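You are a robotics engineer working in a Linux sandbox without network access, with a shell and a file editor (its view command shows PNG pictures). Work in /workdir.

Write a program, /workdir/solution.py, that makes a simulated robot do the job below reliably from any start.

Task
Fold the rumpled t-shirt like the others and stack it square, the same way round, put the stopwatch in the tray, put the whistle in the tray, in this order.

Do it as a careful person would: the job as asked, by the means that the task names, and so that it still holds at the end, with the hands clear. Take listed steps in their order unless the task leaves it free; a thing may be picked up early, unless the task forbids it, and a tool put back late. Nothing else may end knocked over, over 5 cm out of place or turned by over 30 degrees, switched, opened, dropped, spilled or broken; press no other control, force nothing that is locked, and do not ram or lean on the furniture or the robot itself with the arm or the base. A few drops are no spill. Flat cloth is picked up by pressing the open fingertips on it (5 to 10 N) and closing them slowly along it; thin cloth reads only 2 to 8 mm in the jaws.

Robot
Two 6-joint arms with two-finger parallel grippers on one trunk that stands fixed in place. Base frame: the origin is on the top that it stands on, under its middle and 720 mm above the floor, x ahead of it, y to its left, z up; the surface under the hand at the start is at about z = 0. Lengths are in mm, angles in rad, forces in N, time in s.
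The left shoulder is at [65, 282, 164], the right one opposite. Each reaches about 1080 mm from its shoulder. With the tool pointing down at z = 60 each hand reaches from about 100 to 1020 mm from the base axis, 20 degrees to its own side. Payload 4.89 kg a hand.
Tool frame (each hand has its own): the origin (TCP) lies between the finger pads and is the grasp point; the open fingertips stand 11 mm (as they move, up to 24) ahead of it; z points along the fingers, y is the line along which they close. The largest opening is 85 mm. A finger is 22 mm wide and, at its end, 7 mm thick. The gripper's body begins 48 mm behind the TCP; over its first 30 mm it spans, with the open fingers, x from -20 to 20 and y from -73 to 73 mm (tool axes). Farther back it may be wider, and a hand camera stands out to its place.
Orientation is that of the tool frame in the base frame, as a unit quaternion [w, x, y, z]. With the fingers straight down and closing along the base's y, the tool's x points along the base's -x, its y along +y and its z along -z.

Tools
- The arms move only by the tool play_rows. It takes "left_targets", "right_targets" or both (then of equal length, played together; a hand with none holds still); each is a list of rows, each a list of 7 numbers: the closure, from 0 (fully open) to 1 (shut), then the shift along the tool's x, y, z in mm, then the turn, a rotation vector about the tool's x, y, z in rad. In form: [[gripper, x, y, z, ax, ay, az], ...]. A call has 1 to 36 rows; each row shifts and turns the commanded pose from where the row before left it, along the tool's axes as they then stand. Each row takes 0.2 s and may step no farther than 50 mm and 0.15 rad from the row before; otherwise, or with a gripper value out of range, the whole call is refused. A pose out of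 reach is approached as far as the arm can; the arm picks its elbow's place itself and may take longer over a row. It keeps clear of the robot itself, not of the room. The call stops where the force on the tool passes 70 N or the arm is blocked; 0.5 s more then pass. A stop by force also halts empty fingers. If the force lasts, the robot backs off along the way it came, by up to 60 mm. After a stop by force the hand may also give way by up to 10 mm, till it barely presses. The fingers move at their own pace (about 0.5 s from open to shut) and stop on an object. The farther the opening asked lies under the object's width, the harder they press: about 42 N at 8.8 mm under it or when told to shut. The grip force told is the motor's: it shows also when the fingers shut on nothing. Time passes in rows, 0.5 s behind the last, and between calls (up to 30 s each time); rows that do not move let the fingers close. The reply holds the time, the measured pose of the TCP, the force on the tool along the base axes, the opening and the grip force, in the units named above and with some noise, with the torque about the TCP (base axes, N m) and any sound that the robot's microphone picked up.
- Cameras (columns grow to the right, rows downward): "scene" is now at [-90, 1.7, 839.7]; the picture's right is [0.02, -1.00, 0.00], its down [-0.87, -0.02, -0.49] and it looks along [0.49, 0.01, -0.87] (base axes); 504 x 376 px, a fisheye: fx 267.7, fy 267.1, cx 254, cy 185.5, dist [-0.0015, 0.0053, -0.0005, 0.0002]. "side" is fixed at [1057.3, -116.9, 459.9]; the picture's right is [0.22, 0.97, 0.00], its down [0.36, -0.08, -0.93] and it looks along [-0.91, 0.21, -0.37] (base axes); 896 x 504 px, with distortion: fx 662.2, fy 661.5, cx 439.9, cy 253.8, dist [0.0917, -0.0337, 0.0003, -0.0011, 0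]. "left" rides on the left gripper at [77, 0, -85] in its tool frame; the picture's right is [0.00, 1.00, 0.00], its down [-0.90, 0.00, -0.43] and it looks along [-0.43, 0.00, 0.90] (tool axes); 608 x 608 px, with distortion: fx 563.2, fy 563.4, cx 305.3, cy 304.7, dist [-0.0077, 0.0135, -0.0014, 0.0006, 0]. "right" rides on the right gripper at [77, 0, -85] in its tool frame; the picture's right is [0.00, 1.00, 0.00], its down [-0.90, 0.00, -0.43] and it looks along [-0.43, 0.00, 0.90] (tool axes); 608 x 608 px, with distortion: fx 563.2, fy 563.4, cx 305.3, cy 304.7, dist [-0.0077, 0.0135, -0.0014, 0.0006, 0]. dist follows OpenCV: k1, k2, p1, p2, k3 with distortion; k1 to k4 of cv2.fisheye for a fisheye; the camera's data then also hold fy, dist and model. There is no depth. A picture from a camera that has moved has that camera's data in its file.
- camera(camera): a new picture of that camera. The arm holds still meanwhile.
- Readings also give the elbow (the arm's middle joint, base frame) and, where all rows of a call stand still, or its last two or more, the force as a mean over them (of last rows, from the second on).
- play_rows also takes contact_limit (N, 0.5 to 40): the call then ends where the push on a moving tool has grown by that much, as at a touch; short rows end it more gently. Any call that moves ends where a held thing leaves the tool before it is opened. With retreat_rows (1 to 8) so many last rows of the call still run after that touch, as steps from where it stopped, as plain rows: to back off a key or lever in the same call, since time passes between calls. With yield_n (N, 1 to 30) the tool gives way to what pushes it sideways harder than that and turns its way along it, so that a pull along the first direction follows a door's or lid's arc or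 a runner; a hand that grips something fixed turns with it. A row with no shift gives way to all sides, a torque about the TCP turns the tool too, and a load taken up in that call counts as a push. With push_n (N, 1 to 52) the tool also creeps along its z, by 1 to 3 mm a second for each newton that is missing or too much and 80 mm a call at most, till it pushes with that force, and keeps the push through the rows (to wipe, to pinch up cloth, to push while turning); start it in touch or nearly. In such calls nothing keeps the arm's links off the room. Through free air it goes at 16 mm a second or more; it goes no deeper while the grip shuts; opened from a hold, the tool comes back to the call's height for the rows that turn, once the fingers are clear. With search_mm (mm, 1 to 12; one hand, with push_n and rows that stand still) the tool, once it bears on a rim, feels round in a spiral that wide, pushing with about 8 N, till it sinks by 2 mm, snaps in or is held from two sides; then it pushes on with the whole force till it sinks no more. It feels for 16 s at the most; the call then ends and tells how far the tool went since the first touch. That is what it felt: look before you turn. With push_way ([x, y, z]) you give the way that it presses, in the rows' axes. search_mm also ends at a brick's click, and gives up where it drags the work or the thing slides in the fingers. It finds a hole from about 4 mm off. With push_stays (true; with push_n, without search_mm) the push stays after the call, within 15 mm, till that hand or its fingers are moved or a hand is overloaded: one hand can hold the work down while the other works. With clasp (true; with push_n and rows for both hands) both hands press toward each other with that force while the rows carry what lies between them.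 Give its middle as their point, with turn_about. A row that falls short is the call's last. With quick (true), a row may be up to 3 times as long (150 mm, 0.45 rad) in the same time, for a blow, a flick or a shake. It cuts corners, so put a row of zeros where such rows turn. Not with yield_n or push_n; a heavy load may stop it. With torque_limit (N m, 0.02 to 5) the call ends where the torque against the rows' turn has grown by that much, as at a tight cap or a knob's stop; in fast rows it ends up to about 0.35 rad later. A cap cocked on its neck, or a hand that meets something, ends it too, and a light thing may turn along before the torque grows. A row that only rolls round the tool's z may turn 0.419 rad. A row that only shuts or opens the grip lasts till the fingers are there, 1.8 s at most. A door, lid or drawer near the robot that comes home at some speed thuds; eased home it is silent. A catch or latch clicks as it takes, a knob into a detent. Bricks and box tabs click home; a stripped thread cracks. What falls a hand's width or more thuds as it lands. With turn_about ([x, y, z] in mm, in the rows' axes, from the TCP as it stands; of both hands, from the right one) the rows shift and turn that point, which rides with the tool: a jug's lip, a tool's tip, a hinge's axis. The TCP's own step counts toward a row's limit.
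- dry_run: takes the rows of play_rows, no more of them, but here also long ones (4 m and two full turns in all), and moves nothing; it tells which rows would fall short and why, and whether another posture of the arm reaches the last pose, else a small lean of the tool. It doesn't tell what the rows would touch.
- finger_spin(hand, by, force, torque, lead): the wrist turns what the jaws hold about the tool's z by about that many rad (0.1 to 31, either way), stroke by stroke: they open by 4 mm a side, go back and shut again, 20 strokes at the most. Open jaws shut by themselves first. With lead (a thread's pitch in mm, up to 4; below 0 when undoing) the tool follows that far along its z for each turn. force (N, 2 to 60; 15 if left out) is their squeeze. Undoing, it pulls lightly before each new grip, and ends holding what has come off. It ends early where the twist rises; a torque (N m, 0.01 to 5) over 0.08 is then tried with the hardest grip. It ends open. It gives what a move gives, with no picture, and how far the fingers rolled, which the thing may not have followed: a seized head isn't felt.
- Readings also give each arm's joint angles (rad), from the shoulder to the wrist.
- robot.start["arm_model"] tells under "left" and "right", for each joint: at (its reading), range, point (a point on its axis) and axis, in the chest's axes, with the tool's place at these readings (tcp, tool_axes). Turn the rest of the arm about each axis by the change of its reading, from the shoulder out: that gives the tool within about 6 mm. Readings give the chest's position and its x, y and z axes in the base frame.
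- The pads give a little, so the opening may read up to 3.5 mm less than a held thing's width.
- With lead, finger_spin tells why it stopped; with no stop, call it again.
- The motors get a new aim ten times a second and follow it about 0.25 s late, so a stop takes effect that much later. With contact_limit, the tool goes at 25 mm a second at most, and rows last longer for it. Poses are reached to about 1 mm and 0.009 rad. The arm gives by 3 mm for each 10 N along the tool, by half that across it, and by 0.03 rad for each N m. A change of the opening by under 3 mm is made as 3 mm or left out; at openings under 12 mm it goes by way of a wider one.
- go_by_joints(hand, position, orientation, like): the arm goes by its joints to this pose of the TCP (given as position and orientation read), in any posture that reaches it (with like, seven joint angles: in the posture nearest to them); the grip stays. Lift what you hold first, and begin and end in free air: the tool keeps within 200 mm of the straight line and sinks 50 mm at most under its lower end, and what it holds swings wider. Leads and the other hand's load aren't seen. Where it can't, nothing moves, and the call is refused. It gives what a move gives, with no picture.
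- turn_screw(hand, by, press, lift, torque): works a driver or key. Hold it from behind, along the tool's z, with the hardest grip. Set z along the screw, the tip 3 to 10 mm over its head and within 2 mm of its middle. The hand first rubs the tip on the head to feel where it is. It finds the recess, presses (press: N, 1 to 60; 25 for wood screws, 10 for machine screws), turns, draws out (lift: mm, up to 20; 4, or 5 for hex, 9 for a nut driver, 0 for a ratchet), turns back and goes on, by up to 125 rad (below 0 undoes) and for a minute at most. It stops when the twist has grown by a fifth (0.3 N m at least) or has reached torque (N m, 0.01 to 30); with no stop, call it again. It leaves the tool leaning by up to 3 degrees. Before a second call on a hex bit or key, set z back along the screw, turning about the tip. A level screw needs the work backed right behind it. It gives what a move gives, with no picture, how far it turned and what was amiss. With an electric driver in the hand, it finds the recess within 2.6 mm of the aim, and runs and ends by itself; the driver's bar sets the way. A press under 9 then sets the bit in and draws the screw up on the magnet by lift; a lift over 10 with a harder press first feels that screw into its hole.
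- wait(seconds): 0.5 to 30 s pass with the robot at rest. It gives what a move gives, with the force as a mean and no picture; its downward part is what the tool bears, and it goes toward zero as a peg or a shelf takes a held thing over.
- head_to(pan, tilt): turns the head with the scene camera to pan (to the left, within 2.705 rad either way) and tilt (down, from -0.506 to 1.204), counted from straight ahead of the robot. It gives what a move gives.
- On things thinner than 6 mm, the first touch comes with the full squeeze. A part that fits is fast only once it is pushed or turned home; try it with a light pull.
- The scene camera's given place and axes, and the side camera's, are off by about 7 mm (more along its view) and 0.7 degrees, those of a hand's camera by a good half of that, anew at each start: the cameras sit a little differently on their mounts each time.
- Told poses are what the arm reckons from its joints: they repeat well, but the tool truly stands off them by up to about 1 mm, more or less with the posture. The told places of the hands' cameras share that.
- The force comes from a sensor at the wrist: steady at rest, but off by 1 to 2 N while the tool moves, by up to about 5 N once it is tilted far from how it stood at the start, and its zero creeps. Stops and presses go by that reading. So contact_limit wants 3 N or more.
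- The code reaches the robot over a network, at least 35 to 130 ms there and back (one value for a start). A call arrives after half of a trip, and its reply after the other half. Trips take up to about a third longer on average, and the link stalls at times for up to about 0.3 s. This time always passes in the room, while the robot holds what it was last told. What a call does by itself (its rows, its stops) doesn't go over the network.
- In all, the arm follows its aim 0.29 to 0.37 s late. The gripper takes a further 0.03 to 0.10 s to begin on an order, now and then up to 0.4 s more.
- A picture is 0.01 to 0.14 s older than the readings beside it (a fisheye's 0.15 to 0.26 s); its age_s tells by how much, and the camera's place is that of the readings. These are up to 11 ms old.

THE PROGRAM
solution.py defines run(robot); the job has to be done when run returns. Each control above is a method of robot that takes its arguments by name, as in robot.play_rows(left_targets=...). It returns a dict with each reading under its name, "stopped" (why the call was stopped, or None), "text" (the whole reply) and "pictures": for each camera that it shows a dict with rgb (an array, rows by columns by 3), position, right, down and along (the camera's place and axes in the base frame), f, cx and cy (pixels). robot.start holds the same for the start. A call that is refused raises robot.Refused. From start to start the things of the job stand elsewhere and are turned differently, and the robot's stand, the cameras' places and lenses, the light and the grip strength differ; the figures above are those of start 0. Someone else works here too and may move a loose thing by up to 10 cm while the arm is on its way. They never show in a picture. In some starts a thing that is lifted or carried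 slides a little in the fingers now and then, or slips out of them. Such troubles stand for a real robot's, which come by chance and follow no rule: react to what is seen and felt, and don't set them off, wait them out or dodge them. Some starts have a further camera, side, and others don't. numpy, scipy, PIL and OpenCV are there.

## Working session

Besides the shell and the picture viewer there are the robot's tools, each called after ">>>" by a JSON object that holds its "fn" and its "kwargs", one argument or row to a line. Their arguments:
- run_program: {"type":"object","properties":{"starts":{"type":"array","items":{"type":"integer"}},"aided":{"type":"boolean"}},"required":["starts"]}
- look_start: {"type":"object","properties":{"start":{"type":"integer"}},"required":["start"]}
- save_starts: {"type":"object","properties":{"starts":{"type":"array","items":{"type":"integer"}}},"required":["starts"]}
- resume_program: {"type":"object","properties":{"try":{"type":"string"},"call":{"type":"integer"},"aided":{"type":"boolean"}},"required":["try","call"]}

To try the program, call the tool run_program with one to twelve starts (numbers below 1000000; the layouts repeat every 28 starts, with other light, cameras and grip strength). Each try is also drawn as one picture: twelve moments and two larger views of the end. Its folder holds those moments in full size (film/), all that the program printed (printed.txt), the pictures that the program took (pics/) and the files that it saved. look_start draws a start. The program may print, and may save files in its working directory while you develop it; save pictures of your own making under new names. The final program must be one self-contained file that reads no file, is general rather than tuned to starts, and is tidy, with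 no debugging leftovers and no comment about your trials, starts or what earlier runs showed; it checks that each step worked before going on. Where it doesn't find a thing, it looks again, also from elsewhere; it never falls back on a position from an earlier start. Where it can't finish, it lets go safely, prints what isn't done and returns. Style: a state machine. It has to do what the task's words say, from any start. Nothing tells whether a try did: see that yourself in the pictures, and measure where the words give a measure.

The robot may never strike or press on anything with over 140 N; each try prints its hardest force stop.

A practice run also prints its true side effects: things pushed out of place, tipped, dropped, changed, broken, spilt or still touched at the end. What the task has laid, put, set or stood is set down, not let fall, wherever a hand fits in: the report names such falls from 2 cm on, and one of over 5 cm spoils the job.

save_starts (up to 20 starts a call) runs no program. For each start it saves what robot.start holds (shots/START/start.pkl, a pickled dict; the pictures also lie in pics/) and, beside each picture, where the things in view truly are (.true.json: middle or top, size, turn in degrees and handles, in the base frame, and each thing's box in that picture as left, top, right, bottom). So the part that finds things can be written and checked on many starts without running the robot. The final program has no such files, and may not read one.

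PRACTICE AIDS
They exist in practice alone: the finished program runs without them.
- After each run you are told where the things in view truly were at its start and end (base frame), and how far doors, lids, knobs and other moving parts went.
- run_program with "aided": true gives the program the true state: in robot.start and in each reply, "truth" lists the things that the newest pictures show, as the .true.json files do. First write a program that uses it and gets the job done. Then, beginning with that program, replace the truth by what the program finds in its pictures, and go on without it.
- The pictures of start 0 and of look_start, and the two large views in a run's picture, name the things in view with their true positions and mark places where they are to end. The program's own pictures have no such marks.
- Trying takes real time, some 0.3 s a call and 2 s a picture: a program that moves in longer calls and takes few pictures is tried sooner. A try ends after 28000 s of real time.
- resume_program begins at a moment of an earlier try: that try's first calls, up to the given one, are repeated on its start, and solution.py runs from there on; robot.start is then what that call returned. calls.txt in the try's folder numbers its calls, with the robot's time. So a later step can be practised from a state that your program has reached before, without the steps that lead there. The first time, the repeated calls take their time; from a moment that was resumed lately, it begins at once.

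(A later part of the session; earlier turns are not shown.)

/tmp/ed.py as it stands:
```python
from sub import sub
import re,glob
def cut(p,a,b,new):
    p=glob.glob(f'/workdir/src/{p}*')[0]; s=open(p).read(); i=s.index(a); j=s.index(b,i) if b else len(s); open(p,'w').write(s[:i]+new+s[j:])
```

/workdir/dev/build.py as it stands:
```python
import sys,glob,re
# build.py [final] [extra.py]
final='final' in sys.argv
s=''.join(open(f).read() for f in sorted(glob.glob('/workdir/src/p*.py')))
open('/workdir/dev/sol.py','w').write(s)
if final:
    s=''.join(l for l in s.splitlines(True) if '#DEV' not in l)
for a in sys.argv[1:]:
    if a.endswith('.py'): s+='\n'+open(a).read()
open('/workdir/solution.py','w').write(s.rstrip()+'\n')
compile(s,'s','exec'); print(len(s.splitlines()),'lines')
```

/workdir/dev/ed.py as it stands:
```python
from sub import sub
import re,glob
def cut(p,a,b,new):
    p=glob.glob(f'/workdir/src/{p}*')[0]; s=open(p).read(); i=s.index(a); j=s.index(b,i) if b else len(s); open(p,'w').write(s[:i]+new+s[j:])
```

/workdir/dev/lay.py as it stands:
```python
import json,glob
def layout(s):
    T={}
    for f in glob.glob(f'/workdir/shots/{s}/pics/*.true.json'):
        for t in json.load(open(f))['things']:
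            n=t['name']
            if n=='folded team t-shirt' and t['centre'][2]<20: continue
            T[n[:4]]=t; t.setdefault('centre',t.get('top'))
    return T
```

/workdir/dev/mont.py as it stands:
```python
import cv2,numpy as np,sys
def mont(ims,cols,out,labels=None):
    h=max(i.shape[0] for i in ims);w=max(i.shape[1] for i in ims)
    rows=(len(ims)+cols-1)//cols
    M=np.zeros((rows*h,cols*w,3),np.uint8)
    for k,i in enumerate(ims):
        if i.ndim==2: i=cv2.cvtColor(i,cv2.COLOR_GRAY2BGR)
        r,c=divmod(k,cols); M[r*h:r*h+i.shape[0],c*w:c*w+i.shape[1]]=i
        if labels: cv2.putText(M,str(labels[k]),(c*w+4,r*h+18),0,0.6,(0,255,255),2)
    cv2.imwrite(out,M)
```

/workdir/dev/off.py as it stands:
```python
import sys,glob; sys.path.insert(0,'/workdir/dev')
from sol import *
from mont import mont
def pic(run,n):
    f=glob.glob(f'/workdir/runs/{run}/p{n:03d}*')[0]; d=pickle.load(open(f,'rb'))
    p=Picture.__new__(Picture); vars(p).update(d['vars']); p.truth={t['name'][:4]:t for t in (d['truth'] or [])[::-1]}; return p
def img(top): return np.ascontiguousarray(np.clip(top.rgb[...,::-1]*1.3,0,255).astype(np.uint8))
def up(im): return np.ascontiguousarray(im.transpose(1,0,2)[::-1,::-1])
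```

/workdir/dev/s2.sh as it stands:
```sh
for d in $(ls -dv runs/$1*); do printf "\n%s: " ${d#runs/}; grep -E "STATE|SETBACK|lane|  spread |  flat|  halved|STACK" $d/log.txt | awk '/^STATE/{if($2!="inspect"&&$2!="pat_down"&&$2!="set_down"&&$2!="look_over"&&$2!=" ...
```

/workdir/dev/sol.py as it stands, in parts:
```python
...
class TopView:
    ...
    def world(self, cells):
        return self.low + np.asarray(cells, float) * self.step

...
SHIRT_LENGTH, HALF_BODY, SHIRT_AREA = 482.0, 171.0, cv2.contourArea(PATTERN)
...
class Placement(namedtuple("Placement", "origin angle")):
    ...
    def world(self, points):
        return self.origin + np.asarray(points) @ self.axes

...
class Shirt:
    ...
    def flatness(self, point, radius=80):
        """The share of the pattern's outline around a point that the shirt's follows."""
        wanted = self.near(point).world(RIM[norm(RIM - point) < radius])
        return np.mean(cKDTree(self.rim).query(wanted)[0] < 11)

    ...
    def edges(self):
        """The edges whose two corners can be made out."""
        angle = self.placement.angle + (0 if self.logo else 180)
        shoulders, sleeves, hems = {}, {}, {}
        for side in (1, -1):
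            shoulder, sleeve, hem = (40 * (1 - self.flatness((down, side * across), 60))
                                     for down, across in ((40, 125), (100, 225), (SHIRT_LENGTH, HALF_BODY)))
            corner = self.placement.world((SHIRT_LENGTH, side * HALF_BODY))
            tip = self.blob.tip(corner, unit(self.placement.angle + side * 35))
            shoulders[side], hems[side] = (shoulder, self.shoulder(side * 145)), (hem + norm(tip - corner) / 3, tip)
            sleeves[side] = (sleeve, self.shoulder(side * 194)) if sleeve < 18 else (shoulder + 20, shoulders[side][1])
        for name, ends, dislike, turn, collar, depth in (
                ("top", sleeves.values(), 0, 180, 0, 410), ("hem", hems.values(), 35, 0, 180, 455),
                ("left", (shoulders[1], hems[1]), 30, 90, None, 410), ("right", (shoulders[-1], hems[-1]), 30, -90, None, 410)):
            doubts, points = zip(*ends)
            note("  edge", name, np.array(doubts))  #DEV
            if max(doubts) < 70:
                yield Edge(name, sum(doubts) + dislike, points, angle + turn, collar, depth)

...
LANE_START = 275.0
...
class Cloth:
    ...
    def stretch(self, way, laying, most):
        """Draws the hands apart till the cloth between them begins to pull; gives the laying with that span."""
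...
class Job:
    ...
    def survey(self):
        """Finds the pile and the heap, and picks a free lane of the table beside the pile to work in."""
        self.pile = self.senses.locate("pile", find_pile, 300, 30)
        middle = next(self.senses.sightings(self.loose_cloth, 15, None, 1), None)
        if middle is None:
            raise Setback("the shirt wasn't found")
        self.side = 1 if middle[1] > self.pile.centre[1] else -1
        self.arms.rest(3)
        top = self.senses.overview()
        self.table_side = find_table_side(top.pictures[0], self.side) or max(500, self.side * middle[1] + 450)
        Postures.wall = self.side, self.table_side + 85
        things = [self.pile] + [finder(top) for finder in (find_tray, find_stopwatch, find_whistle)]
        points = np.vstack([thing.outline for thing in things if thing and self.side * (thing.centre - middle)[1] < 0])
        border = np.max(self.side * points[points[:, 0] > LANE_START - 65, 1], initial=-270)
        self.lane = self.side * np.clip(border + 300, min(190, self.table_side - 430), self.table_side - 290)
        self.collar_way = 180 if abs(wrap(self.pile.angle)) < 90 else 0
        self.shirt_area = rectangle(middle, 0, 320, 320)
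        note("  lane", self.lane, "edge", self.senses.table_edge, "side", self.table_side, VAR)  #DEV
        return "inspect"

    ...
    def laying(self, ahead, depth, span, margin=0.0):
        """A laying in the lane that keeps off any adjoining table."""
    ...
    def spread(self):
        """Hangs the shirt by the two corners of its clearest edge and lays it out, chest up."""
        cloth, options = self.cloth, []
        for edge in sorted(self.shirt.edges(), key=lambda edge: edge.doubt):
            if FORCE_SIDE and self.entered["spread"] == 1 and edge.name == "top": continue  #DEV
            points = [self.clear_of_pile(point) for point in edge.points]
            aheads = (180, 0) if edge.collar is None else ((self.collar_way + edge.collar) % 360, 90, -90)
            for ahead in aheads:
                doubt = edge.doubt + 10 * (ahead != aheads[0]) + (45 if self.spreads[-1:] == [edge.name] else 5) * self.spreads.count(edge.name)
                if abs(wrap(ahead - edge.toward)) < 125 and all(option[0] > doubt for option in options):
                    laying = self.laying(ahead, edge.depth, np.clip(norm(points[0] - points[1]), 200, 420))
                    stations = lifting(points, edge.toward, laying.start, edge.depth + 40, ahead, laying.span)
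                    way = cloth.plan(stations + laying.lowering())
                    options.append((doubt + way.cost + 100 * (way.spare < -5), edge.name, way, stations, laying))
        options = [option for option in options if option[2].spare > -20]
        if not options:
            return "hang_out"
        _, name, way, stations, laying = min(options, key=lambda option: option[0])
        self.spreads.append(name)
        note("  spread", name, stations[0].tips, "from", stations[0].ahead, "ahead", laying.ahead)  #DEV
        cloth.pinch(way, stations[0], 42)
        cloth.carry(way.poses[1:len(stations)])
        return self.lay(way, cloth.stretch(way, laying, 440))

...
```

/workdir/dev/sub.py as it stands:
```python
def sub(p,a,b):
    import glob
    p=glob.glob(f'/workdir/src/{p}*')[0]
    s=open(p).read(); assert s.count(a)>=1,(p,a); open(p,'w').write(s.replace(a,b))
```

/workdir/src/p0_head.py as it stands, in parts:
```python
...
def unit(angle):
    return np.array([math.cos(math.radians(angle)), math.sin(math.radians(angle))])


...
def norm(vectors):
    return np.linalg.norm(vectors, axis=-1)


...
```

```bash
cd /workdir; PYTHONPATH=dev:$PYTHONPATH python3 - <<'E'
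from ed import *
cut('p6','''        border = np.max(self.side * points[''','''        self.collar_way = 180 if''','''        needed = self.side * points[:, 1] + np.where(points[:, 0] > LANE_START + 30, 300, 265)
        out = needed[points[:, 0] > LANE_START - 65].max(initial=min(190, self.table_side - 430))
        self.lane = self.side * min(out, self.table_side - 290)
''')
cut('p4','''        shoulders, sleeves, hems = {}, {}, {}''','''            doubts, points = zip(*ends)''','''        shoulders, sleeves, cuffs, hems = {}, {}, {}, {}
        for side in (1, -1):
            shoulder, sleeve, hem = (40 * (1 - self.flatness((down, side * across), 60))
                                     for down, across in ((40, 125), (100, 225), (SHIRT_LENGTH, HALF_BODY)))
            corner = self.placement.world((SHIRT_LENGTH, side * HALF_BODY))
            tip = self.blob.tip(corner, unit(self.placement.angle + side * 35))
            shoulders[side], hems[side] = (shoulder, self.shoulder(side * 145)), (hem + norm(tip - corner) / 3, tip)
            sleeves[side] = (sleeve, self.shoulder(side * 194)) if sleeve < 18 else (shoulder + 20, shoulders[side][1])
            cuffs[side] = (4 * sleeve, self.shoulder(side * 222))
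        for name, ends, dislike, turn, collar, depth in (
                ("top", sleeves.values(), 0, 180, 0, 410), ("hem", hems.values(), 35, 0, 180, 455),
                ("top", (cuffs[1], sleeves[-1]), 4, 180, 0, 405), ("top", (sleeves[1], cuffs[-1]), 4, 180, 0, 405),
                ("left", (shoulders[1], hems[1]), 30, 90, None, 410), ("right", (shoulders[-1], hems[-1]), 30, -90, None, 410)):
''')
sub('p6','cloth.stretch(way, laying, 440)','cloth.stretch(way, laying, max(440, laying.span + 50))')
E
python3 dev/build.py; grep -h -A12 "  spread top" runs/035*/log.txt | grep stretch
```

```text
1707 lines
  stretch 419.39 [-0.15, 1.3, 3.7]
  stretch 395.68 [1.1, 2.75]
  stretch 389.88 [0.7, 2.2]
  stretch 423.74 [-0.25, 1.55, 4.35]
  stretch 414.3 [0.15, 1.8, 4.65]
  stretch 418.75 [0.2, 1.8, 4.9]
  stretch 422.39 [0.3, 1.4, 3.7]
  stretch 420.47 [0.65, 2.1, 5.1]
  stretch 415.33 [0.65, 2.05, 4.2]
  stretch 419.46 [0.9, 1.9, 4.85]
  stretch 416.69 [0.6, 1.9, 4.4]
```

>>> {"fn": "run_program", "kwargs": {
  "starts": [157,161,152,164,185,189,180,159,163,165,167,168],
  "aided": true
}}

```text
start 157: the program ran to its end; ended at 253 s after 115 calls; force stops 0; side effects: none; picture: runs/036_start157/film.png
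truly, at the start (base frame, mm): rumpled team t-shirt middle [432.0, -275.0, 26.0], its own corners (two of the hem, then the upper outer ends) [[492.0, -272.0, 6.0], [451.0, -307.0, 2.0], [435.0, -240.0, 1.0], [383.0, -412.0, 7.0]], the middle of its top edge [381.0, -297.0, 2.0], 20% lying open; stopwatch middle [245.0, -32.0, 10.0], turned -50.0 degrees; match tray top [211.0, 249.0, 4.0], turned -159.0 degrees; whistle middle [385.0, 265.0, 9.0], turned -175.0 degrees; folded team t-shirt middle [488.0, 81.0, 31.0], turned 98.0 degrees; folded team t-shirt middle [477.0, 70.0, 10.0], turned 95.0 degrees
truly, at the end (base frame, mm): rumpled team t-shirt middle [496.0, 85.0, 53.0], its own corners (two of the hem, then the upper outer ends) [[376.0, 53.0, 43.0], [362.0, 129.0, 49.0], [485.0, 71.0, 60.0], [486.0, 123.0, 42.0]], the middle of its top edge [390.0, 52.0, 51.0], 29% lying open; stopwatch middle [232.0, 259.0, 14.0], turned 111.0 degrees; match tray top [211.0, 249.0, 4.0], turned -159.0 degrees; whistle middle [172.0, 238.0, 13.0], turned 105.0 degrees; folded team t-shirt middle [488.0, 81.0, 31.0], turned 98.0 degrees; folded team t-shirt middle [477.0, 70.0, 10.0], turned 95.0 degrees; tray middle [211.0, 249.0, 15.0], turned -159.0 degrees

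start 161: the program ran to its end; ended at 262 s after 126 calls; force stops 0; side effects: none; picture: runs/036_start161/film.png
truly, at the start (base frame, mm): rumpled team t-shirt middle [399.0, -196.0, 26.0], its own corners (two of the hem, then the upper outer ends) [[453.0, -171.0, 6.0], [429.0, -219.0, 2.0], [388.0, -163.0, 1.0], [407.0, -342.0, 7.0]], the middle of its top edge [361.0, -236.0, 2.0], 20% lying open; stopwatch middle [119.0, 62.0, 10.0], turned 70.0 degrees; match tray top [208.0, 227.0, 4.0], turned 4.0 degrees; whistle middle [340.0, 378.0, 9.0], turned -169.0 degrees; folded team t-shirt middle [499.0, 71.0, 31.0], turned 99.0 degrees; folded team t-shirt middle [488.0, 59.0, 10.0], turned 96.0 degrees
truly, at the end (base frame, mm): rumpled team t-shirt middle [508.0, 71.0, 53.0], its own corners (two of the hem, then the upper outer ends) [[404.0, 21.0, 43.0], [392.0, 109.0, 43.0], [504.0, 40.0, 61.0], [470.0, 96.0, 42.0]], the middle of its top edge [386.0, 54.0, 46.0], 29% lying open; stopwatch middle [235.0, 227.0, 14.0], turned 94.0 degrees; match tray top [208.0, 227.0, 4.0], turned 4.0 degrees; whistle middle [167.0, 224.0, 13.0], turned 90.0 degrees; folded team t-shirt middle [499.0, 71.0, 31.0], turned 99.0 degrees; folded team t-shirt middle [488.0, 59.0, 10.0], turned 96.0 degrees; tray middle [208.0, 227.0, 15.0], turned 4.0 degrees
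Setback in pick_up: the stopwatch is no longer where it was

start 152: the program ran to its end; ended at 275 s after 127 calls; force stops 0; side effects: none; picture: runs/036_start152/film.png
truly, at the start (base frame, mm): rumpled team t-shirt middle [354.0, -302.0, 26.0], its own corners (two of the hem, then the upper outer ends) [[409.0, -279.0, 6.0], [383.0, -326.0, 2.0], [345.0, -269.0, 1.0], [355.0, -448.0, 7.0]], the middle of its top edge [314.0, -340.0, 2.0], 20% lying open; stopwatch middle [235.0, -83.0, 10.0], turned 60.0 degrees; match tray top [235.0, 335.0, 4.0], turned 76.0 degrees; whistle middle [399.0, 381.0, 9.0], turned 39.0 degrees; folded team t-shirt middle [504.0, 125.0, 31.0], turned 98.0 degrees; folded team t-shirt middle [492.0, 114.0, 10.0], turned 96.0 degrees; tray middle [235.0, 335.0, 15.0], turned 76.0 degrees
truly, at the end (base frame, mm): rumpled team t-shirt middle [523.0, 132.0, 52.0], its own corners (two of the hem, then the upper outer ends) [[441.0, 126.0, 43.0], [397.0, 166.0, 43.0], [489.0, 93.0, 52.0], [512.0, 163.0, 42.0]], the middle of its top edge [398.0, 99.0, 52.0], 29% lying open; stopwatch middle [226.0, 307.0, 14.0], turned 166.0 degrees; match tray top [235.0, 335.0, 4.0], turned 76.0 degrees; whistle middle [265.0, 368.0, 13.0], turned 54.0 degrees; folded team t-shirt middle [504.0, 125.0, 31.0], turned 98.0 degrees; folded team t-shirt middle [492.0, 114.0, 10.0], turned 96.0 degrees; tray middle [235.0, 335.0, 15.0], turned 76.0 degrees
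Setback in pick_up: the whistle isn't well in the hand

start 164: the program ran to its end; ended at 253 s after 122 calls; force stops 0; side effects: none; picture: runs/036_start164/film.png
truly, at the start (base frame, mm): rumpled team t-shirt middle [365.0, -316.0, 26.0], its own corners (two of the hem, then the upper outer ends) [[418.0, -287.0, 6.0], [396.0, -337.0, 2.0], [353.0, -283.0, 1.0], [381.0, -461.0, 7.0]], the middle of its top edge [329.0, -357.0, 2.0], 20% lying open; stopwatch middle [118.0, 60.0, 10.0], turned -130.0 degrees; match tray top [227.0, 273.0, 4.0], turned -87.0 degrees; whistle middle [420.0, 301.0, 9.0], turned 107.0 degrees; folded team t-shirt middle [480.0, 94.0, 31.0], turned 100.0 degrees; folded team t-shirt middle [468.0, 82.0, 10.0], turned 97.0 degrees; tray middle [227.0, 273.0, 15.0], turned -87.0 degrees
truly, at the end (base frame, mm): rumpled team t-shirt middle [498.0, 103.0, 52.0], its own corners (two of the hem, then the upper outer ends) [[411.0, 75.0, 43.0], [383.0, 118.0, 43.0], [496.0, 70.0, 51.0], [457.0, 141.0, 42.0]], the middle of its top edge [370.0, 84.0, 43.0], 29% lying open; stopwatch middle [230.0, 244.0, 14.0], turned -177.0 degrees; match tray top [227.0, 273.0, 4.0], turned -87.0 degrees; whistle middle [241.0, 321.0, 13.0], turned 92.0 degrees; folded team t-shirt middle [480.0, 94.0, 31.0], turned 100.0 degrees; folded team t-shirt middle [468.0, 82.0, 10.0], turned 97.0 degrees; tray middle [227.0, 273.0, 15.0], turned -87.0 degrees
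Setback in pick_up: the stopwatch is no longer where it was

start 185: the program ran to its end; ended at 453 s after 190 calls; force stops 1, the hardest at 80 N; side effects: none; picture: runs/036_start185/film.png
truly, at the start (base frame, mm): rumpled team t-shirt middle [432.0, -275.0, 26.0], its own corners (two of the hem, then the upper outer ends) [[492.0, -272.0, 6.0], [451.0, -307.0, 2.0], [435.0, -240.0, 1.0], [383.0, -412.0, 7.0]], the middle of its top edge [381.0, -297.0, 2.0], 20% lying open; stopwatch middle [245.0, -32.0, 10.0], turned -50.0 degrees; match tray top [211.0, 249.0, 4.0], turned -159.0 degrees; whistle middle [385.0, 265.0, 9.0], turned -175.0 degrees; folded team t-shirt middle [488.0, 81.0, 31.0], turned 98.0 degrees; folded team t-shirt middle [477.0, 70.0, 10.0], turned 95.0 degrees
truly, at the end (base frame, mm): rumpled team t-shirt middle [502.0, 86.0, 52.0], its own corners (two of the hem, then the upper outer ends) [[422.0, 61.0, 44.0], [388.0, 127.0, 43.0], [480.0, 53.0, 51.0], [471.0, 118.0, 42.0]], the middle of its top edge [375.0, 60.0, 43.0], 29% lying open; stopwatch middle [235.0, 263.0, 14.0], turned 112.0 degrees; match tray top [211.0, 249.0, 4.0], turned -159.0 degrees; whistle middle [177.0, 232.0, 13.0], turned 107.0 degrees; folded team t-shirt middle [488.0, 81.0, 31.0], turned 98.0 degrees; folded team t-shirt middle [477.0, 70.0, 10.0], turned 95.0 degrees; tray middle [211.0, 249.0, 15.0], turned -159.0 degrees
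Setback in stack: stopped in row 13 (right hand): the force on the tool passed its limit at 80 N (the readings are from after the stop); the commanded pose is now the measured one
Setback in pick_up: the stopwatch is no longer where it was

start 189: the program ran to its end; ended at 229 s after 116 calls; force stops 0; side effects: none; picture: runs/036_start189/film.png
truly, at the start (base frame, mm): rumpled team t-shirt middle [399.0, -196.0, 26.0], its own corners (two of the hem, then the upper outer ends) [[453.0, -171.0, 6.0], [429.0, -219.0, 2.0], [388.0, -163.0, 1.0], [407.0, -342.0, 7.0]], the middle of its top edge [361.0, -236.0, 2.0], 20% lying open; stopwatch middle [119.0, 62.0, 10.0], turned 70.0 degrees; match tray top [208.0, 227.0, 4.0], turned 4.0 degrees; whistle middle [340.0, 378.0, 9.0], turned -169.0 degrees; folded team t-shirt middle [499.0, 71.0, 31.0], turned 99.0 degrees; folded team t-shirt middle [488.0, 59.0, 10.0], turned 96.0 degrees
truly, at the end (base frame, mm): rumpled team t-shirt middle [500.0, 75.0, 54.0], its own corners (two of the hem, then the upper outer ends) [[399.0, 72.0, 47.0], [387.0, 101.0, 43.0], [485.0, 37.0, 52.0], [486.0, 109.0, 42.0]], the middle of its top edge [377.0, 40.0, 53.0], 28% lying open; stopwatch middle [232.0, 225.0, 14.0], turned 93.0 degrees; match tray top [208.0, 227.0, 4.0], turned 4.0 degrees; whistle middle [170.0, 225.0, 13.0], turned 88.0 degrees; folded team t-shirt middle [499.0, 71.0, 31.0], turned 99.0 degrees; folded team t-shirt middle [488.0, 59.0, 10.0], turned 96.0 degrees; tray middle [208.0, 227.0, 15.0], turned 4.0 degrees

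start 180: the program ran to its end; ended at 258 s after 120 calls; force stops 0; side effects: none; picture: runs/036_start180/film.png
truly, at the start (base frame, mm): rumpled team t-shirt middle [354.0, -302.0, 26.0], its own corners (two of the hem, then the upper outer ends) [[409.0, -279.0, 6.0], [383.0, -326.0, 2.0], [345.0, -269.0, 1.0], [355.0, -448.0, 7.0]], the middle of its top edge [314.0, -340.0, 2.0], 20% lying open; stopwatch middle [235.0, -83.0, 10.0], turned 60.0 degrees; match tray top [235.0, 335.0, 4.0], turned 76.0 degrees; whistle middle [399.0, 381.0, 9.0], turned 39.0 degrees; folded team t-shirt middle [504.0, 125.0, 31.0], turned 98.0 degrees; folded team t-shirt middle [492.0, 114.0, 10.0], turned 96.0 degrees
truly, at the end (base frame, mm): rumpled team t-shirt middle [503.0, 138.0, 55.0], its own corners (two of the hem, then the upper outer ends) [[379.0, 102.0, 40.0], [393.0, 197.0, 44.0], [452.0, 194.0, 47.0], [472.0, 175.0, 42.0]], the middle of its top edge [399.0, 104.0, 53.0], 27% lying open; stopwatch middle [227.0, 302.0, 14.0], turned 166.0 degrees; match tray top [235.0, 335.0, 4.0], turned 76.0 degrees; whistle middle [251.0, 370.0, 13.0], turned 141.0 degrees; folded team t-shirt middle [504.0, 125.0, 31.0], turned 98.0 degrees; folded team t-shirt middle [492.0, 114.0, 10.0], turned 96.0 degrees; tray middle [235.0, 335.0, 15.0], turned 76.0 degrees

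start 159: the program ran to its end; ended at 249 s after 114 calls; force stops 0; side effects: none; picture: runs/036_start159/film.png
truly, at the start (base frame, mm): rumpled team t-shirt middle [290.0, -205.0, 26.0], its own corners (two of the hem, then the upper outer ends) [[331.0, -163.0, 6.0], [325.0, -216.0, 2.0], [268.0, -178.0, 1.0], [347.0, -340.0, 7.0]], the middle of its top edge [267.0, -256.0, 2.0], 20% lying open; stopwatch middle [300.0, 15.0, 10.0], turned -154.0 degrees; match tray top [246.0, 290.0, 4.0], turned 88.0 degrees; whistle middle [298.0, 425.0, 9.0], turned -4.0 degrees; folded team t-shirt middle [518.0, 241.0, 31.0], turned 89.0 degrees; folded team t-shirt middle [509.0, 239.0, 10.0], turned 87.0 degrees
truly, at the end (base frame, mm): rumpled team t-shirt middle [522.0, 244.0, 52.0], its own corners (two of the hem, then the upper outer ends) [[417.0, 226.0, 43.0], [402.0, 289.0, 43.0], [501.0, 219.0, 52.0], [503.0, 290.0, 42.0]], the middle of its top edge [400.0, 230.0, 45.0], 29% lying open; stopwatch middle [240.0, 256.0, 14.0], turned 178.0 degrees; match tray top [246.0, 290.0, 4.0], turned 88.0 degrees; whistle middle [253.0, 320.0, 13.0], turned -48.0 degrees; folded team t-shirt middle [518.0, 241.0, 31.0], turned 89.0 degrees; folded team t-shirt middle [509.0, 239.0, 10.0], turned 87.0 degrees; tray middle [246.0, 290.0, 15.0], turned 88.0 degrees

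start 163: the program ran to its end; ended at 257 s after 114 calls; force stops 0; side effects: none; picture: runs/036_start163/film.png
truly, at the start (base frame, mm): rumpled team t-shirt middle [384.0, -223.0, 26.0], its own corners (two of the hem, then the upper outer ends) [[444.0, -215.0, 6.0], [406.0, -254.0, 2.0], [384.0, -188.0, 1.0], [348.0, -365.0, 7.0]], the middle of its top edge [336.0, -250.0, 2.0], 20% lying open; stopwatch middle [239.0, 52.0, 10.0], turned -110.0 degrees; match tray top [214.0, 295.0, 4.0], turned -121.0 degrees; whistle middle [417.0, 308.0, 9.0], turned 25.0 degrees; folded team t-shirt middle [497.0, 53.0, 31.0], turned 109.0 degrees; folded team t-shirt middle [488.0, 41.0, 10.0], turned 107.0 degrees
truly, at the end (base frame, mm): rumpled team t-shirt middle [516.0, 65.0, 55.0], its own corners (two of the hem, then the upper outer ends) [[432.0, 63.0, 43.0], [401.0, 64.0, 43.0], [494.0, 31.0, 49.0], [476.0, 86.0, 42.0]], the middle of its top edge [397.0, 16.0, 46.0], 28% lying open; stopwatch middle [230.0, 323.0, 14.0], turned -32.0 degrees; match tray top [214.0, 295.0, 4.0], turned -121.0 degrees; whistle middle [198.0, 260.0, 13.0], turned 127.0 degrees; folded team t-shirt middle [497.0, 53.0, 31.0], turned 109.0 degrees; folded team t-shirt middle [488.0, 41.0, 10.0], turned 107.0 degrees; tray middle [214.0, 295.0, 15.0], turned -121.0 degrees

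start 165: the program ran to its end; ended at 252 s after 125 calls; force stops 0; side effects: none; picture: runs/036_start165/film.png
truly, at the start (base frame, mm): rumpled team t-shirt middle [334.0, -298.0, 26.0], its own corners (two of the hem, then the upper outer ends) [[390.0, -279.0, 6.0], [361.0, -324.0, 2.0], [326.0, -264.0, 1.0], [325.0, -444.0, 7.0]], the middle of its top edge [291.0, -333.0, 2.0], 20% lying open; stopwatch middle [188.0, 11.0, 10.0], turned 58.0 degrees; match tray top [206.0, 267.0, 4.0], turned -51.0 degrees; whistle middle [362.0, 400.0, 9.0], turned -130.0 degrees; folded team t-shirt middle [525.0, 163.0, 31.0], turned 93.0 degrees; folded team t-shirt middle [515.0, 157.0, 10.0], turned 90.0 degrees; tray middle [206.0, 267.0, 15.0], turned -51.0 degrees
truly, at the end (base frame, mm): rumpled team t-shirt middle [540.0, 172.0, 51.0], its own corners (two of the hem, then the upper outer ends) [[412.0, 139.0, 43.0], [410.0, 213.0, 43.0], [542.0, 149.0, 49.0], [517.0, 210.0, 42.0]], the middle of its top edge [427.0, 160.0, 49.0], 30% lying open; stopwatch middle [231.0, 247.0, 14.0], turned 40.0 degrees; match tray top [206.0, 267.0, 4.0], turned -51.0 degrees; whistle middle [174.0, 280.0, 13.0], turned -120.0 degrees; folded team t-shirt middle [525.0, 163.0, 31.0], turned 93.0 degrees; folded team t-shirt middle [515.0, 157.0, 10.0], turned 90.0 degrees; tray middle [206.0, 267.0, 15.0], turned -51.0 degrees
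Setback in pick_up: the stopwatch is no longer where it was

start 167: the program ran to its end; ended at 254 s after 114 calls; force stops 0; side effects: none; picture: runs/036_start167/film.png
truly, at the start (base frame, mm): rumpled team t-shirt middle [392.0, -307.0, 26.0], its own corners (two of the hem, then the upper outer ends) [[437.0, -268.0, 6.0], [427.0, -321.0, 2.0], [373.0, -278.0, 1.0], [438.0, -445.0, 7.0]], the middle of its top edge [366.0, -356.0, 2.0], 21% lying open; stopwatch middle [230.0, 423.0, 10.0], turned -67.0 degrees; match tray top [224.0, 269.0, 4.0], turned 94.0 degrees; whistle middle [404.0, 403.0, 9.0], turned -63.0 degrees; folded team t-shirt middle [501.0, 165.0, 31.0], turned 104.0 degrees; folded team t-shirt middle [490.0, 152.0, 10.0], turned 101.0 degrees
truly, at the end (base frame, mm): rumpled team t-shirt middle [505.0, 168.0, 51.0], its own corners (two of the hem, then the upper outer ends) [[403.0, 89.0, 43.0], [383.0, 170.0, 44.0], [500.0, 145.0, 53.0], [460.0, 201.0, 43.0]], the middle of its top edge [388.0, 138.0, 48.0], 29% lying open; stopwatch middle [227.0, 236.0, 14.0], turned -176.0 degrees; match tray top [224.0, 269.0, 4.0], turned 94.0 degrees; whistle middle [230.0, 303.0, 13.0], turned -46.0 degrees; folded team t-shirt middle [501.0, 165.0, 31.0], turned 104.0 degrees; folded team t-shirt middle [490.0, 152.0, 10.0], turned 101.0 degrees; tray middle [224.0, 269.0, 15.0], turned 94.0 degrees

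start 168: the program ran to its end; ended at 235 s after 115 calls; force stops 0; side effects: none; picture: runs/036_start168/film.png
truly, at the start (base frame, mm): rumpled team t-shirt middle [376.0, -319.0, 26.0], its own corners (two of the hem, then the upper outer ends) [[434.0, -306.0, 6.0], [400.0, -348.0, 2.0], [372.0, -285.0, 1.0], [353.0, -464.0, 7.0]], the middle of its top edge [330.0, -350.0, 2.0], 21% lying open; stopwatch middle [206.0, 53.0, 10.0], turned 140.0 degrees; match tray top [214.0, 258.0, 4.0], turned -89.0 degrees; whistle middle [421.0, 385.0, 9.0], turned -13.0 degrees; folded team t-shirt middle [493.0, 163.0, 31.0], turned 107.0 degrees; folded team t-shirt middle [484.0, 150.0, 10.0], turned 104.0 degrees
truly, at the end (base frame, mm): rumpled team t-shirt middle [500.0, 171.0, 52.0], its own corners (two of the hem, then the upper outer ends) [[400.0, 122.0, 43.0], [364.0, 193.0, 42.0], [500.0, 142.0, 48.0], [459.0, 202.0, 42.0]], the middle of its top edge [388.0, 135.0, 48.0], 30% lying open; stopwatch middle [215.0, 228.0, 14.0], turned 180.0 degrees; match tray top [214.0, 258.0, 4.0], turned -90.0 degrees; whistle middle [226.0, 292.0, 13.0], turned -47.0 degrees; folded team t-shirt middle [493.0, 163.0, 31.0], turned 107.0 degrees; folded team t-shirt middle [484.0, 150.0, 10.0], turned 104.0 degrees; tray middle [214.0, 258.0, 15.0], turned -90.0 degrees
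```

```bash
cd /workdir; sh dev/s2.sh 036 | sed 's/halved [^s]*stack/stack/'; python3 dev/m.py 036 | cut -c1-140; grep -l CRASH runs/036*/log.txt; grep -A12 "  spread top" runs/036*/log.txt | grep stretch; python3 dev/st.py 036
```

```text
036_start152: lane -354 (0.21) hang_out@8 (0.71) spread@64 top (0.99) halve@105   stack@128 check_stack@184   STACK [-116, -100] [148, 107] logo [31, 0] 2 fill 0 pick_up@193 pick_up@224 !the whistle isn't well in the hand! pick_up@246 
036_start157: lane -336 (0.21) hang_out@9 (0.69) spread@65 top (1.01) halve@104   stack@132 check_stack@183   STACK [-129, -105] [126, 111] logo [29, -10] 1 fill 0 pick_up@193 pick_up@225 
036_start159: lane -320 (0.21) hang_out@10 (0.72) spread@66 top (1.02) halve@106   stack@136 check_stack@187   STACK [-132, -102] [122, 114] logo [12, -5] 0 fill 0 pick_up@196 pick_up@226 
036_start161: lane -345 (0.2) hang_out@10 (0.68) spread@61 top (0.99) halve@97   stack@125 check_stack@177   STACK [-127, -111] [128, 109] logo [17, -4] -2 fill 0 pick_up@187 !the stopwatch is no longer where it was! pick_up@207 pick_up@237 
036_start163: lane -366 (0.22) hang_out@11 (0.72) spread@61 top (1.0) halve@104   stack@131 check_stack@185   STACK [-116, -99] [139, 111] logo [22, -1] -1 fill 0 pick_up@195 pick_up@227 
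036_start164: lane -318 (0.21) hang_out@9 (0.7) spread@65 top (0.97) halve@100   stack@122 check_stack@176   STACK [-122, -102] [139, 112] logo [21, -0] -2 fill 0 pick_up@185 !the stopwatch is no longer where it was! pick_up@197 pick_up@223 
036_start165: lane -270 (0.21) hang_out@9 (0.71) spread@60 top (1.0) halve@97   stack@121 check_stack@172   STACK [-121, -104] [132, 119] logo [33, -4] -2 fill 0 pick_up@182 !the stopwatch is no longer where it was! pick_up@193 pick_up@226 
036_start167: lane -254 (0.2) hang_out@13 (0.7) spread@68 top (1.0) halve@108   stack@136 check_stack@188   STACK [-128, -109] [121, 108] logo [13, -0] 0 fill 0 pick_up@198 pick_up@227 
036_start168: lane -255 (0.21) hang_out@9 (0.66) spread@58 top (0.97) halve@96   stack@123 check_stack@173   STACK [-122, -101] [123, 113] logo [22, -1] -1 fill 0 pick_up@181 pick_up@208 
036_start180: lane -384 (0.21) hang_out@17 (0.71) spread@68 left (0.93) halve@117   stack@141 check_stack@194   STACK [-125, -100] [120, 114] logo [23, -6] 0 fill 0 pick_up@203 pick_up@234 
036_start185: lane -332 (0.22) hang_out@9 (0.71) spread@72 left (0.96) halve@114   stack@138 !stopped in row 13 (right hand): the force on the t! (0.36) hang_out@189 (0.69) spread@247 top (0.95) halve@286   halved [26, 2, 14, 2, 34] [263, 265, 265, 263, 263] turn 2 2 stack@310 check_stack@369   STACK [-125, -104] [136, 109] logo [15, -4] -0 fill 0 pick_up@378 !the stopwatch is no longer where it was! pick_up@392 pick_up@424 
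036_start189: lane -343 (0.21) hang_out@11 (0.74) spread@62 top (0.99) halve@99   stack@121 check_stack@171   STACK [-134, -100] [123, 107] logo [13, -5] 0 fill 0 pick_up@180 pick_up@204 
36_start152 ['1'] corners [[-98, -91], [-112, 101], [146, -81], [130, 104]] neck [-109, -11] hem [[-62, 10], [-100, 55]] mid [20, 4] z 79.0 
36_start157 ['1'] corners [[-124, -96], [-126, 108], [122, -92], [122, 100]] neck [-101, -15] hem [[-115, -12], [-118, 65]] mid [8, 3] z 72.
36_start159 ['1'] corners [[-115, -101], [-123, 100], [120, -94], [115, 105]] neck [-118, -13] hem [[-101, -17], [-117, 46]] mid [4, 3] z 68
36_start161 ['1'] corners [[-114, -105], [-102, 105], [119, -101], [127, 97]] neck [-114, 1] hem [[-102, -35], [-100, 54]] mid [9, -1] z 73.
36_start163 ['1'] corners [[-101, -85], [-106, 101], [127, -89], [125, 103]] neck [-107, -2] hem [[-58, 31], [-87, 42]] mid [22, 5] z 78.0 e
36_start164 ['1'] corners [[-105, -95], [-92, 109], [132, -93], [133, 102]] neck [-110, 9] hem [[-71, -7], [-91, 40]] mid [19, 6] z 70.0 est
36_start165 ['1'] corners [[-120, -93], [-112, 109], [125, -93], [128, 104]] neck [-98, 2] hem [[-114, -18], [-112, 56]] mid [15, 8] z 70.0 
36_start167 ['1'] corners [[-115, -105], [-114, 107], [116, -100], [122, 101]] neck [-116, 1] hem [[-113, -50], [-113, 33]] mid [5, 2] z 67.
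36_start168 ['1'] corners [[-116, -95], [-119, 111], [117, -97], [123, 105]] neck [-109, 4] hem [[-101, -12], [-115, 66]] mid [9, 6] z 69.0 
36_start180 ['1'] corners [[-122, -96], [-123, 112], [107, -65], [117, 109]] neck [-107, -6] hem [[-127, -5], [-100, 87]] mid [1, 13] z 83.0
36_start185 ['1'] corners [[-109, -97], [-98, 105], [131, -95], [132, 97]] neck [-115, -5] hem [[-68, -11], [-93, 59]] mid [15, 3] z 69.0 es
36_start189 ['1'] corners [[-129, -82], [-119, 101], [118, -85], [112, 97]] neck [-125, -12] hem [[-99, 17], [-106, 47]] mid [2, 4] z 80.0 e
runs/036_start152/log.txt-  stretch 452.34 [0.4, 1.55, 3.75]
runs/036_start157/log.txt-  stretch 397.57 [0.05, 1.85]
runs/036_start159/log.txt-  stretch 400.69 [0.5, 2.4]
runs/036_start161/log.txt-  stretch 417.36 [-0.15, 1.55, 3.6]
runs/036_start163/log.txt-  stretch 417.82 [-1.55, 0.3, 2.95]
runs/036_start164/log.txt-  stretch 393.43 [0.45, 2.2]
runs/036_start165/log.txt-  stretch 422.97 [0.05, 1.55, 3.8]
runs/036_start167/log.txt-  stretch 414.57 [0.2, 1.7, 4.7]
runs/036_start168/log.txt-  stretch 408.08 [-0.1, 0.85, 3.4]
runs/036_start185/log.txt-  stretch 429.55 [-0.1, 1.3, 3.85]
runs/036_start189/log.txt-  stretch 455.36 [-0.05, 1.4, 3.5]
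```

View /workdir/v/a.png

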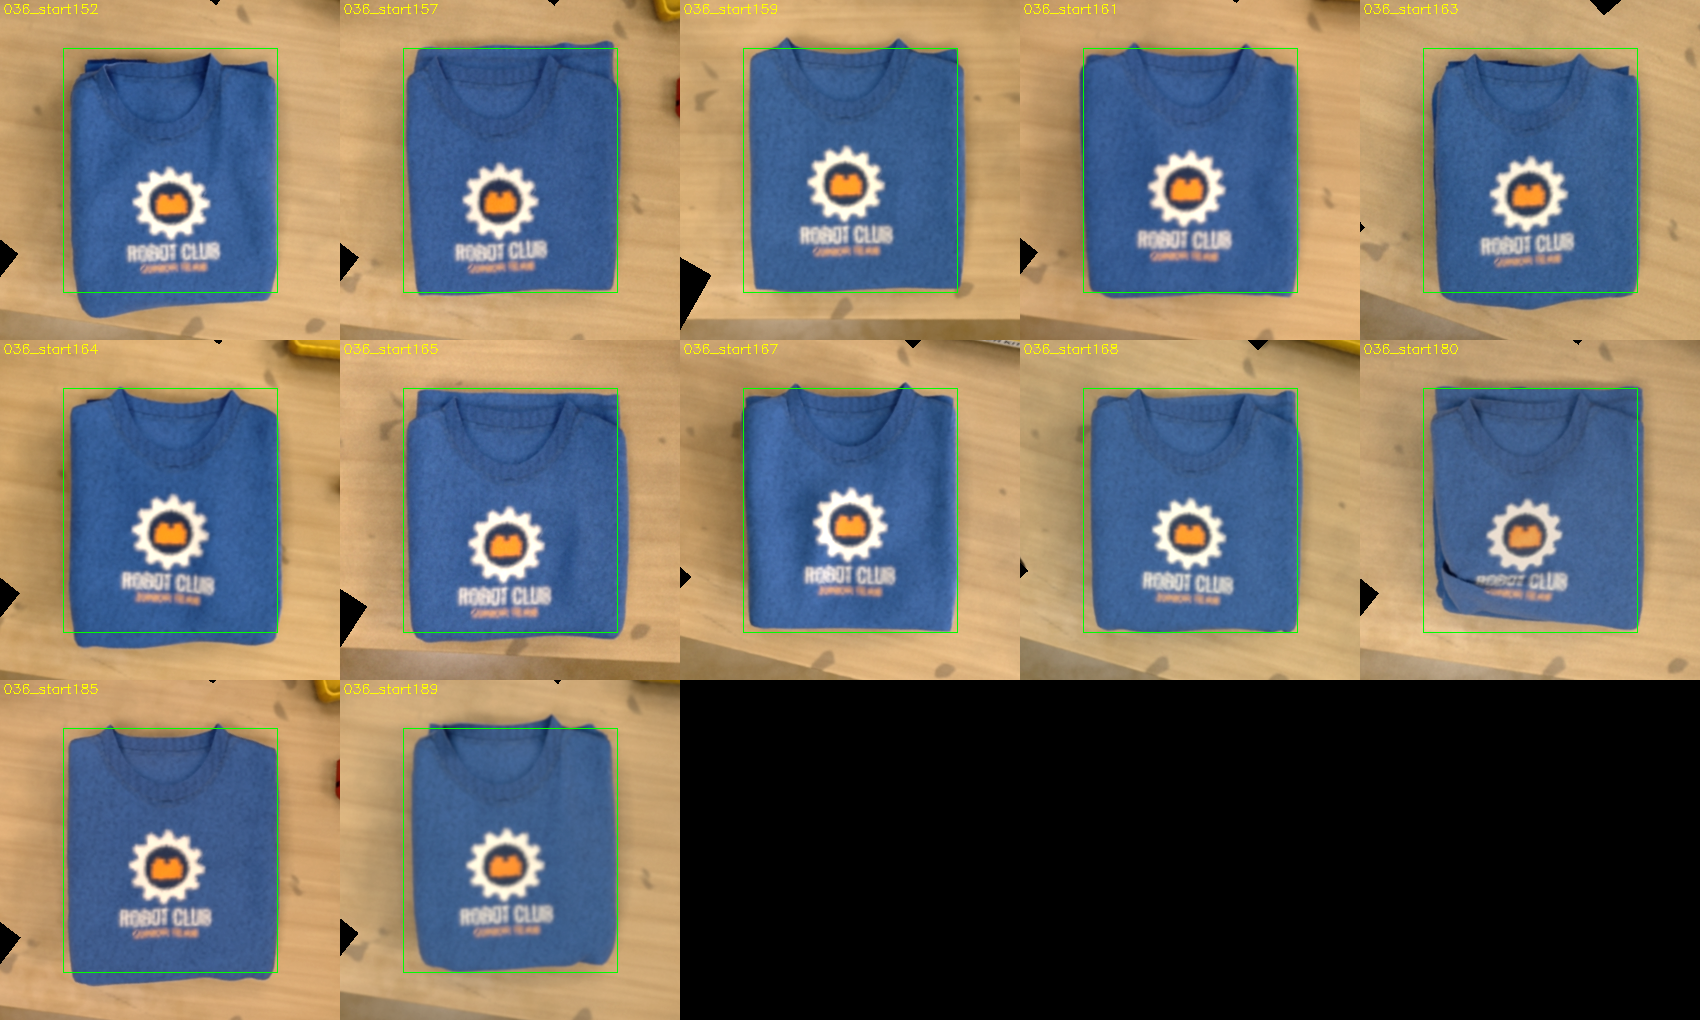

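```bash
cd /workdir; for s in 180 185; do echo == $s; sed -n '/STATE hang_out/,/STATE stack/p' runs/036_start$s/log.txt | grep -v -E "rows|picture|STATE" | cut -c1-170 | head -28; done; sed -n '/STATE stack/,/STATE hang_out/p' runs/036_start185/log.txt | head -18 | cut -c1-200; python3 dev/v.py 036 'd009*,d01[0-4]*' 300 180,185,152
```

```text
== 180
  plan (('right', 1),) spare 19.89 cost 1.2
  T tail hem apart 205.4 [[400, -450, 16], [466, -256, 2], [488, -436, 1], [469, -712, 190]] [438.0, -569.0, 16.0] 192.0 [[513.0, -313.0, 11.0], [464.0, -253.0, 12.0], [3
  plan (('left', 0), ('right', 1)) spare 23.83 cost 2.03
  tail tip [460.26, -271.4]
  stretch 550 [0.15, 0.9, 0.8, 0.35, 0.55, 0.85, 0.9]
  plan (('left', 0), ('right', 1)) spare 28.93 cost 0.23
  SHIRT area 125120 box [470.29, -417.38] 574.04 357.47 match 0.64 logo True [366.65, -566.79] 38.67 ([385.0, -562.0, 2.0], 32.0, 0.67)
  flat 1.0 0.09 [150.0, 86.0] share 0.71 creases 0.01 [1.0, 0.79]
  edge top [0.0, 0.0]
  edge hem [10.51, 141.87]
  edge top [0.0, 0.0]
  edge top [0.0, 0.0]
  edge left [0.0, 10.51]
  edge right [0.0, 141.87]
  plan (('right', 0), ('left', 0)) spare -26.93 cost 42.02
  plan (('right', 0), ('left', 1)) spare -26.93 cost 88.42
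  plan (('right', 0), ('left', 0)) spare -14.33 cost 29.75
  plan (('right', 0), ('left', 1)) spare -14.33 cost 74.84
  plan (('right', 0), ('left', 0)) spare -29.12 cost 43.25
  plan (('right', 0), ('left', 1)) spare -29.12 cost 87.33
  plan (('right', 0), ('left', 1)) spare 26.19 cost 4.72
  spread left [[321.45, -421.34, 0.0], [639.52, -146.71, 0.0]] from 130.81 ahead 180
  stretch 460.0 [0.1, 1.0, 2.95]
  plan (('right', 0), ('left', 1)) spare 18.46 cost 1.43
  SHIRT area 162176 box [469.47, -406.36] 509.06 430.82 match 0.79 logo True [403.9, -656.46] 86.97 ([405.0, -641.0, 2.0], 20.0, 0.87)
  flat 1.0 1.0 [139.0, 150.0] share 0.93 creases 0.0 [0.0, 1.0]
  plan (('left', 1), ('right', 1)) spare -3.33 cost 14.49
  plan (('left', 1), ('right', 1)) spare 17.67 cost 1.75
== 185
  plan (('right', 1),) spare 16.58 cost 2.34
  T tail hem apart 215.64 [[386, -397, 15], [463, -196, 2], [461, -387, 1], [454, -657, 187]] [407.0, -511.0, 15.0] 193.0 [[480.0, -645.0, 95.0], [463.0, -196.0, 2.0], [3
  plan (('left', 0), ('right', 1)) spare 21.27 cost 1.53
  tail tip [459.96, -210.66]
  stretch 550 [-0.25, -0.05, -0.05, -0.05, -0.0, -0.0, 0.1]
  plan (('left', 0), ('right', 1)) spare 28.0 cost 0.21
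  SHIRT area 124996 box [435.59, -359.47] 570.0 367.05 match 0.62 logo True [337.38, -513.05] 40.43 ([355.0, -512.0, 2.0], 32.0, 0.67)
  flat 1.0 0.11 [150.0, 77.0] share 0.71 creases 0.01 [1.0, 0.7]
  edge top [0.0, 1.11]
  edge hem [10.81, 140.31]
  edge top [0.0, 1.11]
  edge top [0.0, 4.44]
  edge left [0.0, 10.81]
  edge right [0.0, 140.31]
  plan (('right', 0), ('left', 0)) spare -13.69 cost 26.57
  plan (('right', 0), ('left', 1)) spare -13.69 cost 39.75
  plan (('right', 0), ('left', 0)) spare -11.51 cost 23.6
  plan (('right', 0), ('left', 0)) spare -11.51 cost 37.64
  plan (('right', 0), ('left', 0)) spare -9.84 cost 22.26
  plan (('right', 0), ('left', 1)) spare -9.84 cost 34.71
  plan (('right', 1), ('left', 1)) spare 27.06 cost 4.34
  spread left [[288.69, -368.02, 0.0], [605.28, -91.32, 0.0]] from 131.15 ahead 180
  stretch 460.0 [-0.2, 0.7, 2.7]
  plan (('right', 1), ('left', 1)) spare 21.02 cost 1.34
  SHIRT area 167708 box [461.66, -381.64] 495.83 439.76 match 0.83 logo True [410.9, -629.45] 89.49 ([408.0, -605.0, 2.0], 23.0, 0.89)
  flat 1.0 1.0 [150.0, 150.0] share 0.96 creases 0.0 [0.0, 1.0]
  plan (('left', 1), ('right', 1)) spare 17.12 cost 7.12
  routes [-31.0, 0.0] 16
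STATE stack 138.0
  rows 5 t 140.4 | l [471.0, 52.0, 335.0] [1.0, 0.6, -0.9] 85.1 | r [444.0, -365.0, 445.0] [0.7, 0.6, -1.1] 85.1
  picture 15 left
  found pile [488.45, 82.45] 7.52 240.98 215.77
  plan (('right', 1), ('left', 1)) spare 19.16 cost 6.66
  plan (('right', 0), ('left', 0)) spare -4.64 cost 18.1
  stack from [[372.21, -211.0, 0.0], [561.97, -214.84, 0.0]] side 1
  rows 19 t 149.8 | l [566.0, -215.0, 84.0] [-0.4, 0.8, 0.6] 41.6 | r [373.0, -211.0, 83.0] [-0.4, -0.1, 0.0] 41.6
  rows 4 t 151.3 | l [566.0, -215.0, 26.0] [-1.6, 0.7, 5.8] 41.6 | r [373.0, -212.0, 26.0] [-3.0, -0.9, 13.1] 42.5
  rows 1 t 152.2 | l [566.0, -215.0, 26.0] [-1.9, 1.2, 6.6] 41.9 | r [373.0, -211.0, 27.0] [-0.5, 0.1, 8.0] 41.9
  rows 8 t 160.6 | l [567.0, -215.0, 29.0] [-1.3, 0.2, 2.0] 6.5 | r [373.0, -211.0, 30.0] [0.3, 0.2, 1.4] 6.8
  rows 28 t 167.0 | l [583.0, 166.0, 450.0] [-1.1, 0.5, -0.9] 5.9 | r [387.0, 139.0, 449.0] [0.3, -0.2, -0.5] 6.8
  picture 16 side
  T hang hem apart 308.89 [[415, 163, 108], [400, 145, 416], [450, 165, 322], [498, 118, 48]] [374.0, 126.0, 304.0] 443.0 [[600.0, 120.0, 148.0], [575.0, 190.0, 410.0], [370.0, 148.0, 337.0], [359.0, 
  rows 12 t 170.2 | l [608.0, -17.0, 297.0] [-1.1, 0.7, -0.5] 5.9 | r [411.0, -43.0, 296.0] [0.3, 0.6, -0.3] 6.8
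  rows 13 t 173.5 | l [582.0, 180.0, 96.0] [-0.8, -0.7, 0.3] 4.0 | r [388.0, 142.0, 104.0] [-0.1, -8.9, 2.3] 4.3
  TROUBLE stopped in row 13 (right hand): the force on the tool passed its limit at 80 N (the readings are from after the stop); the commanded pose is now the measured one
SETBACK stopped in row 13 (right hand): the force on the tool passed its limit at 80 N (the readings are from after the stop); the commanded pose is now the measured one
8
```

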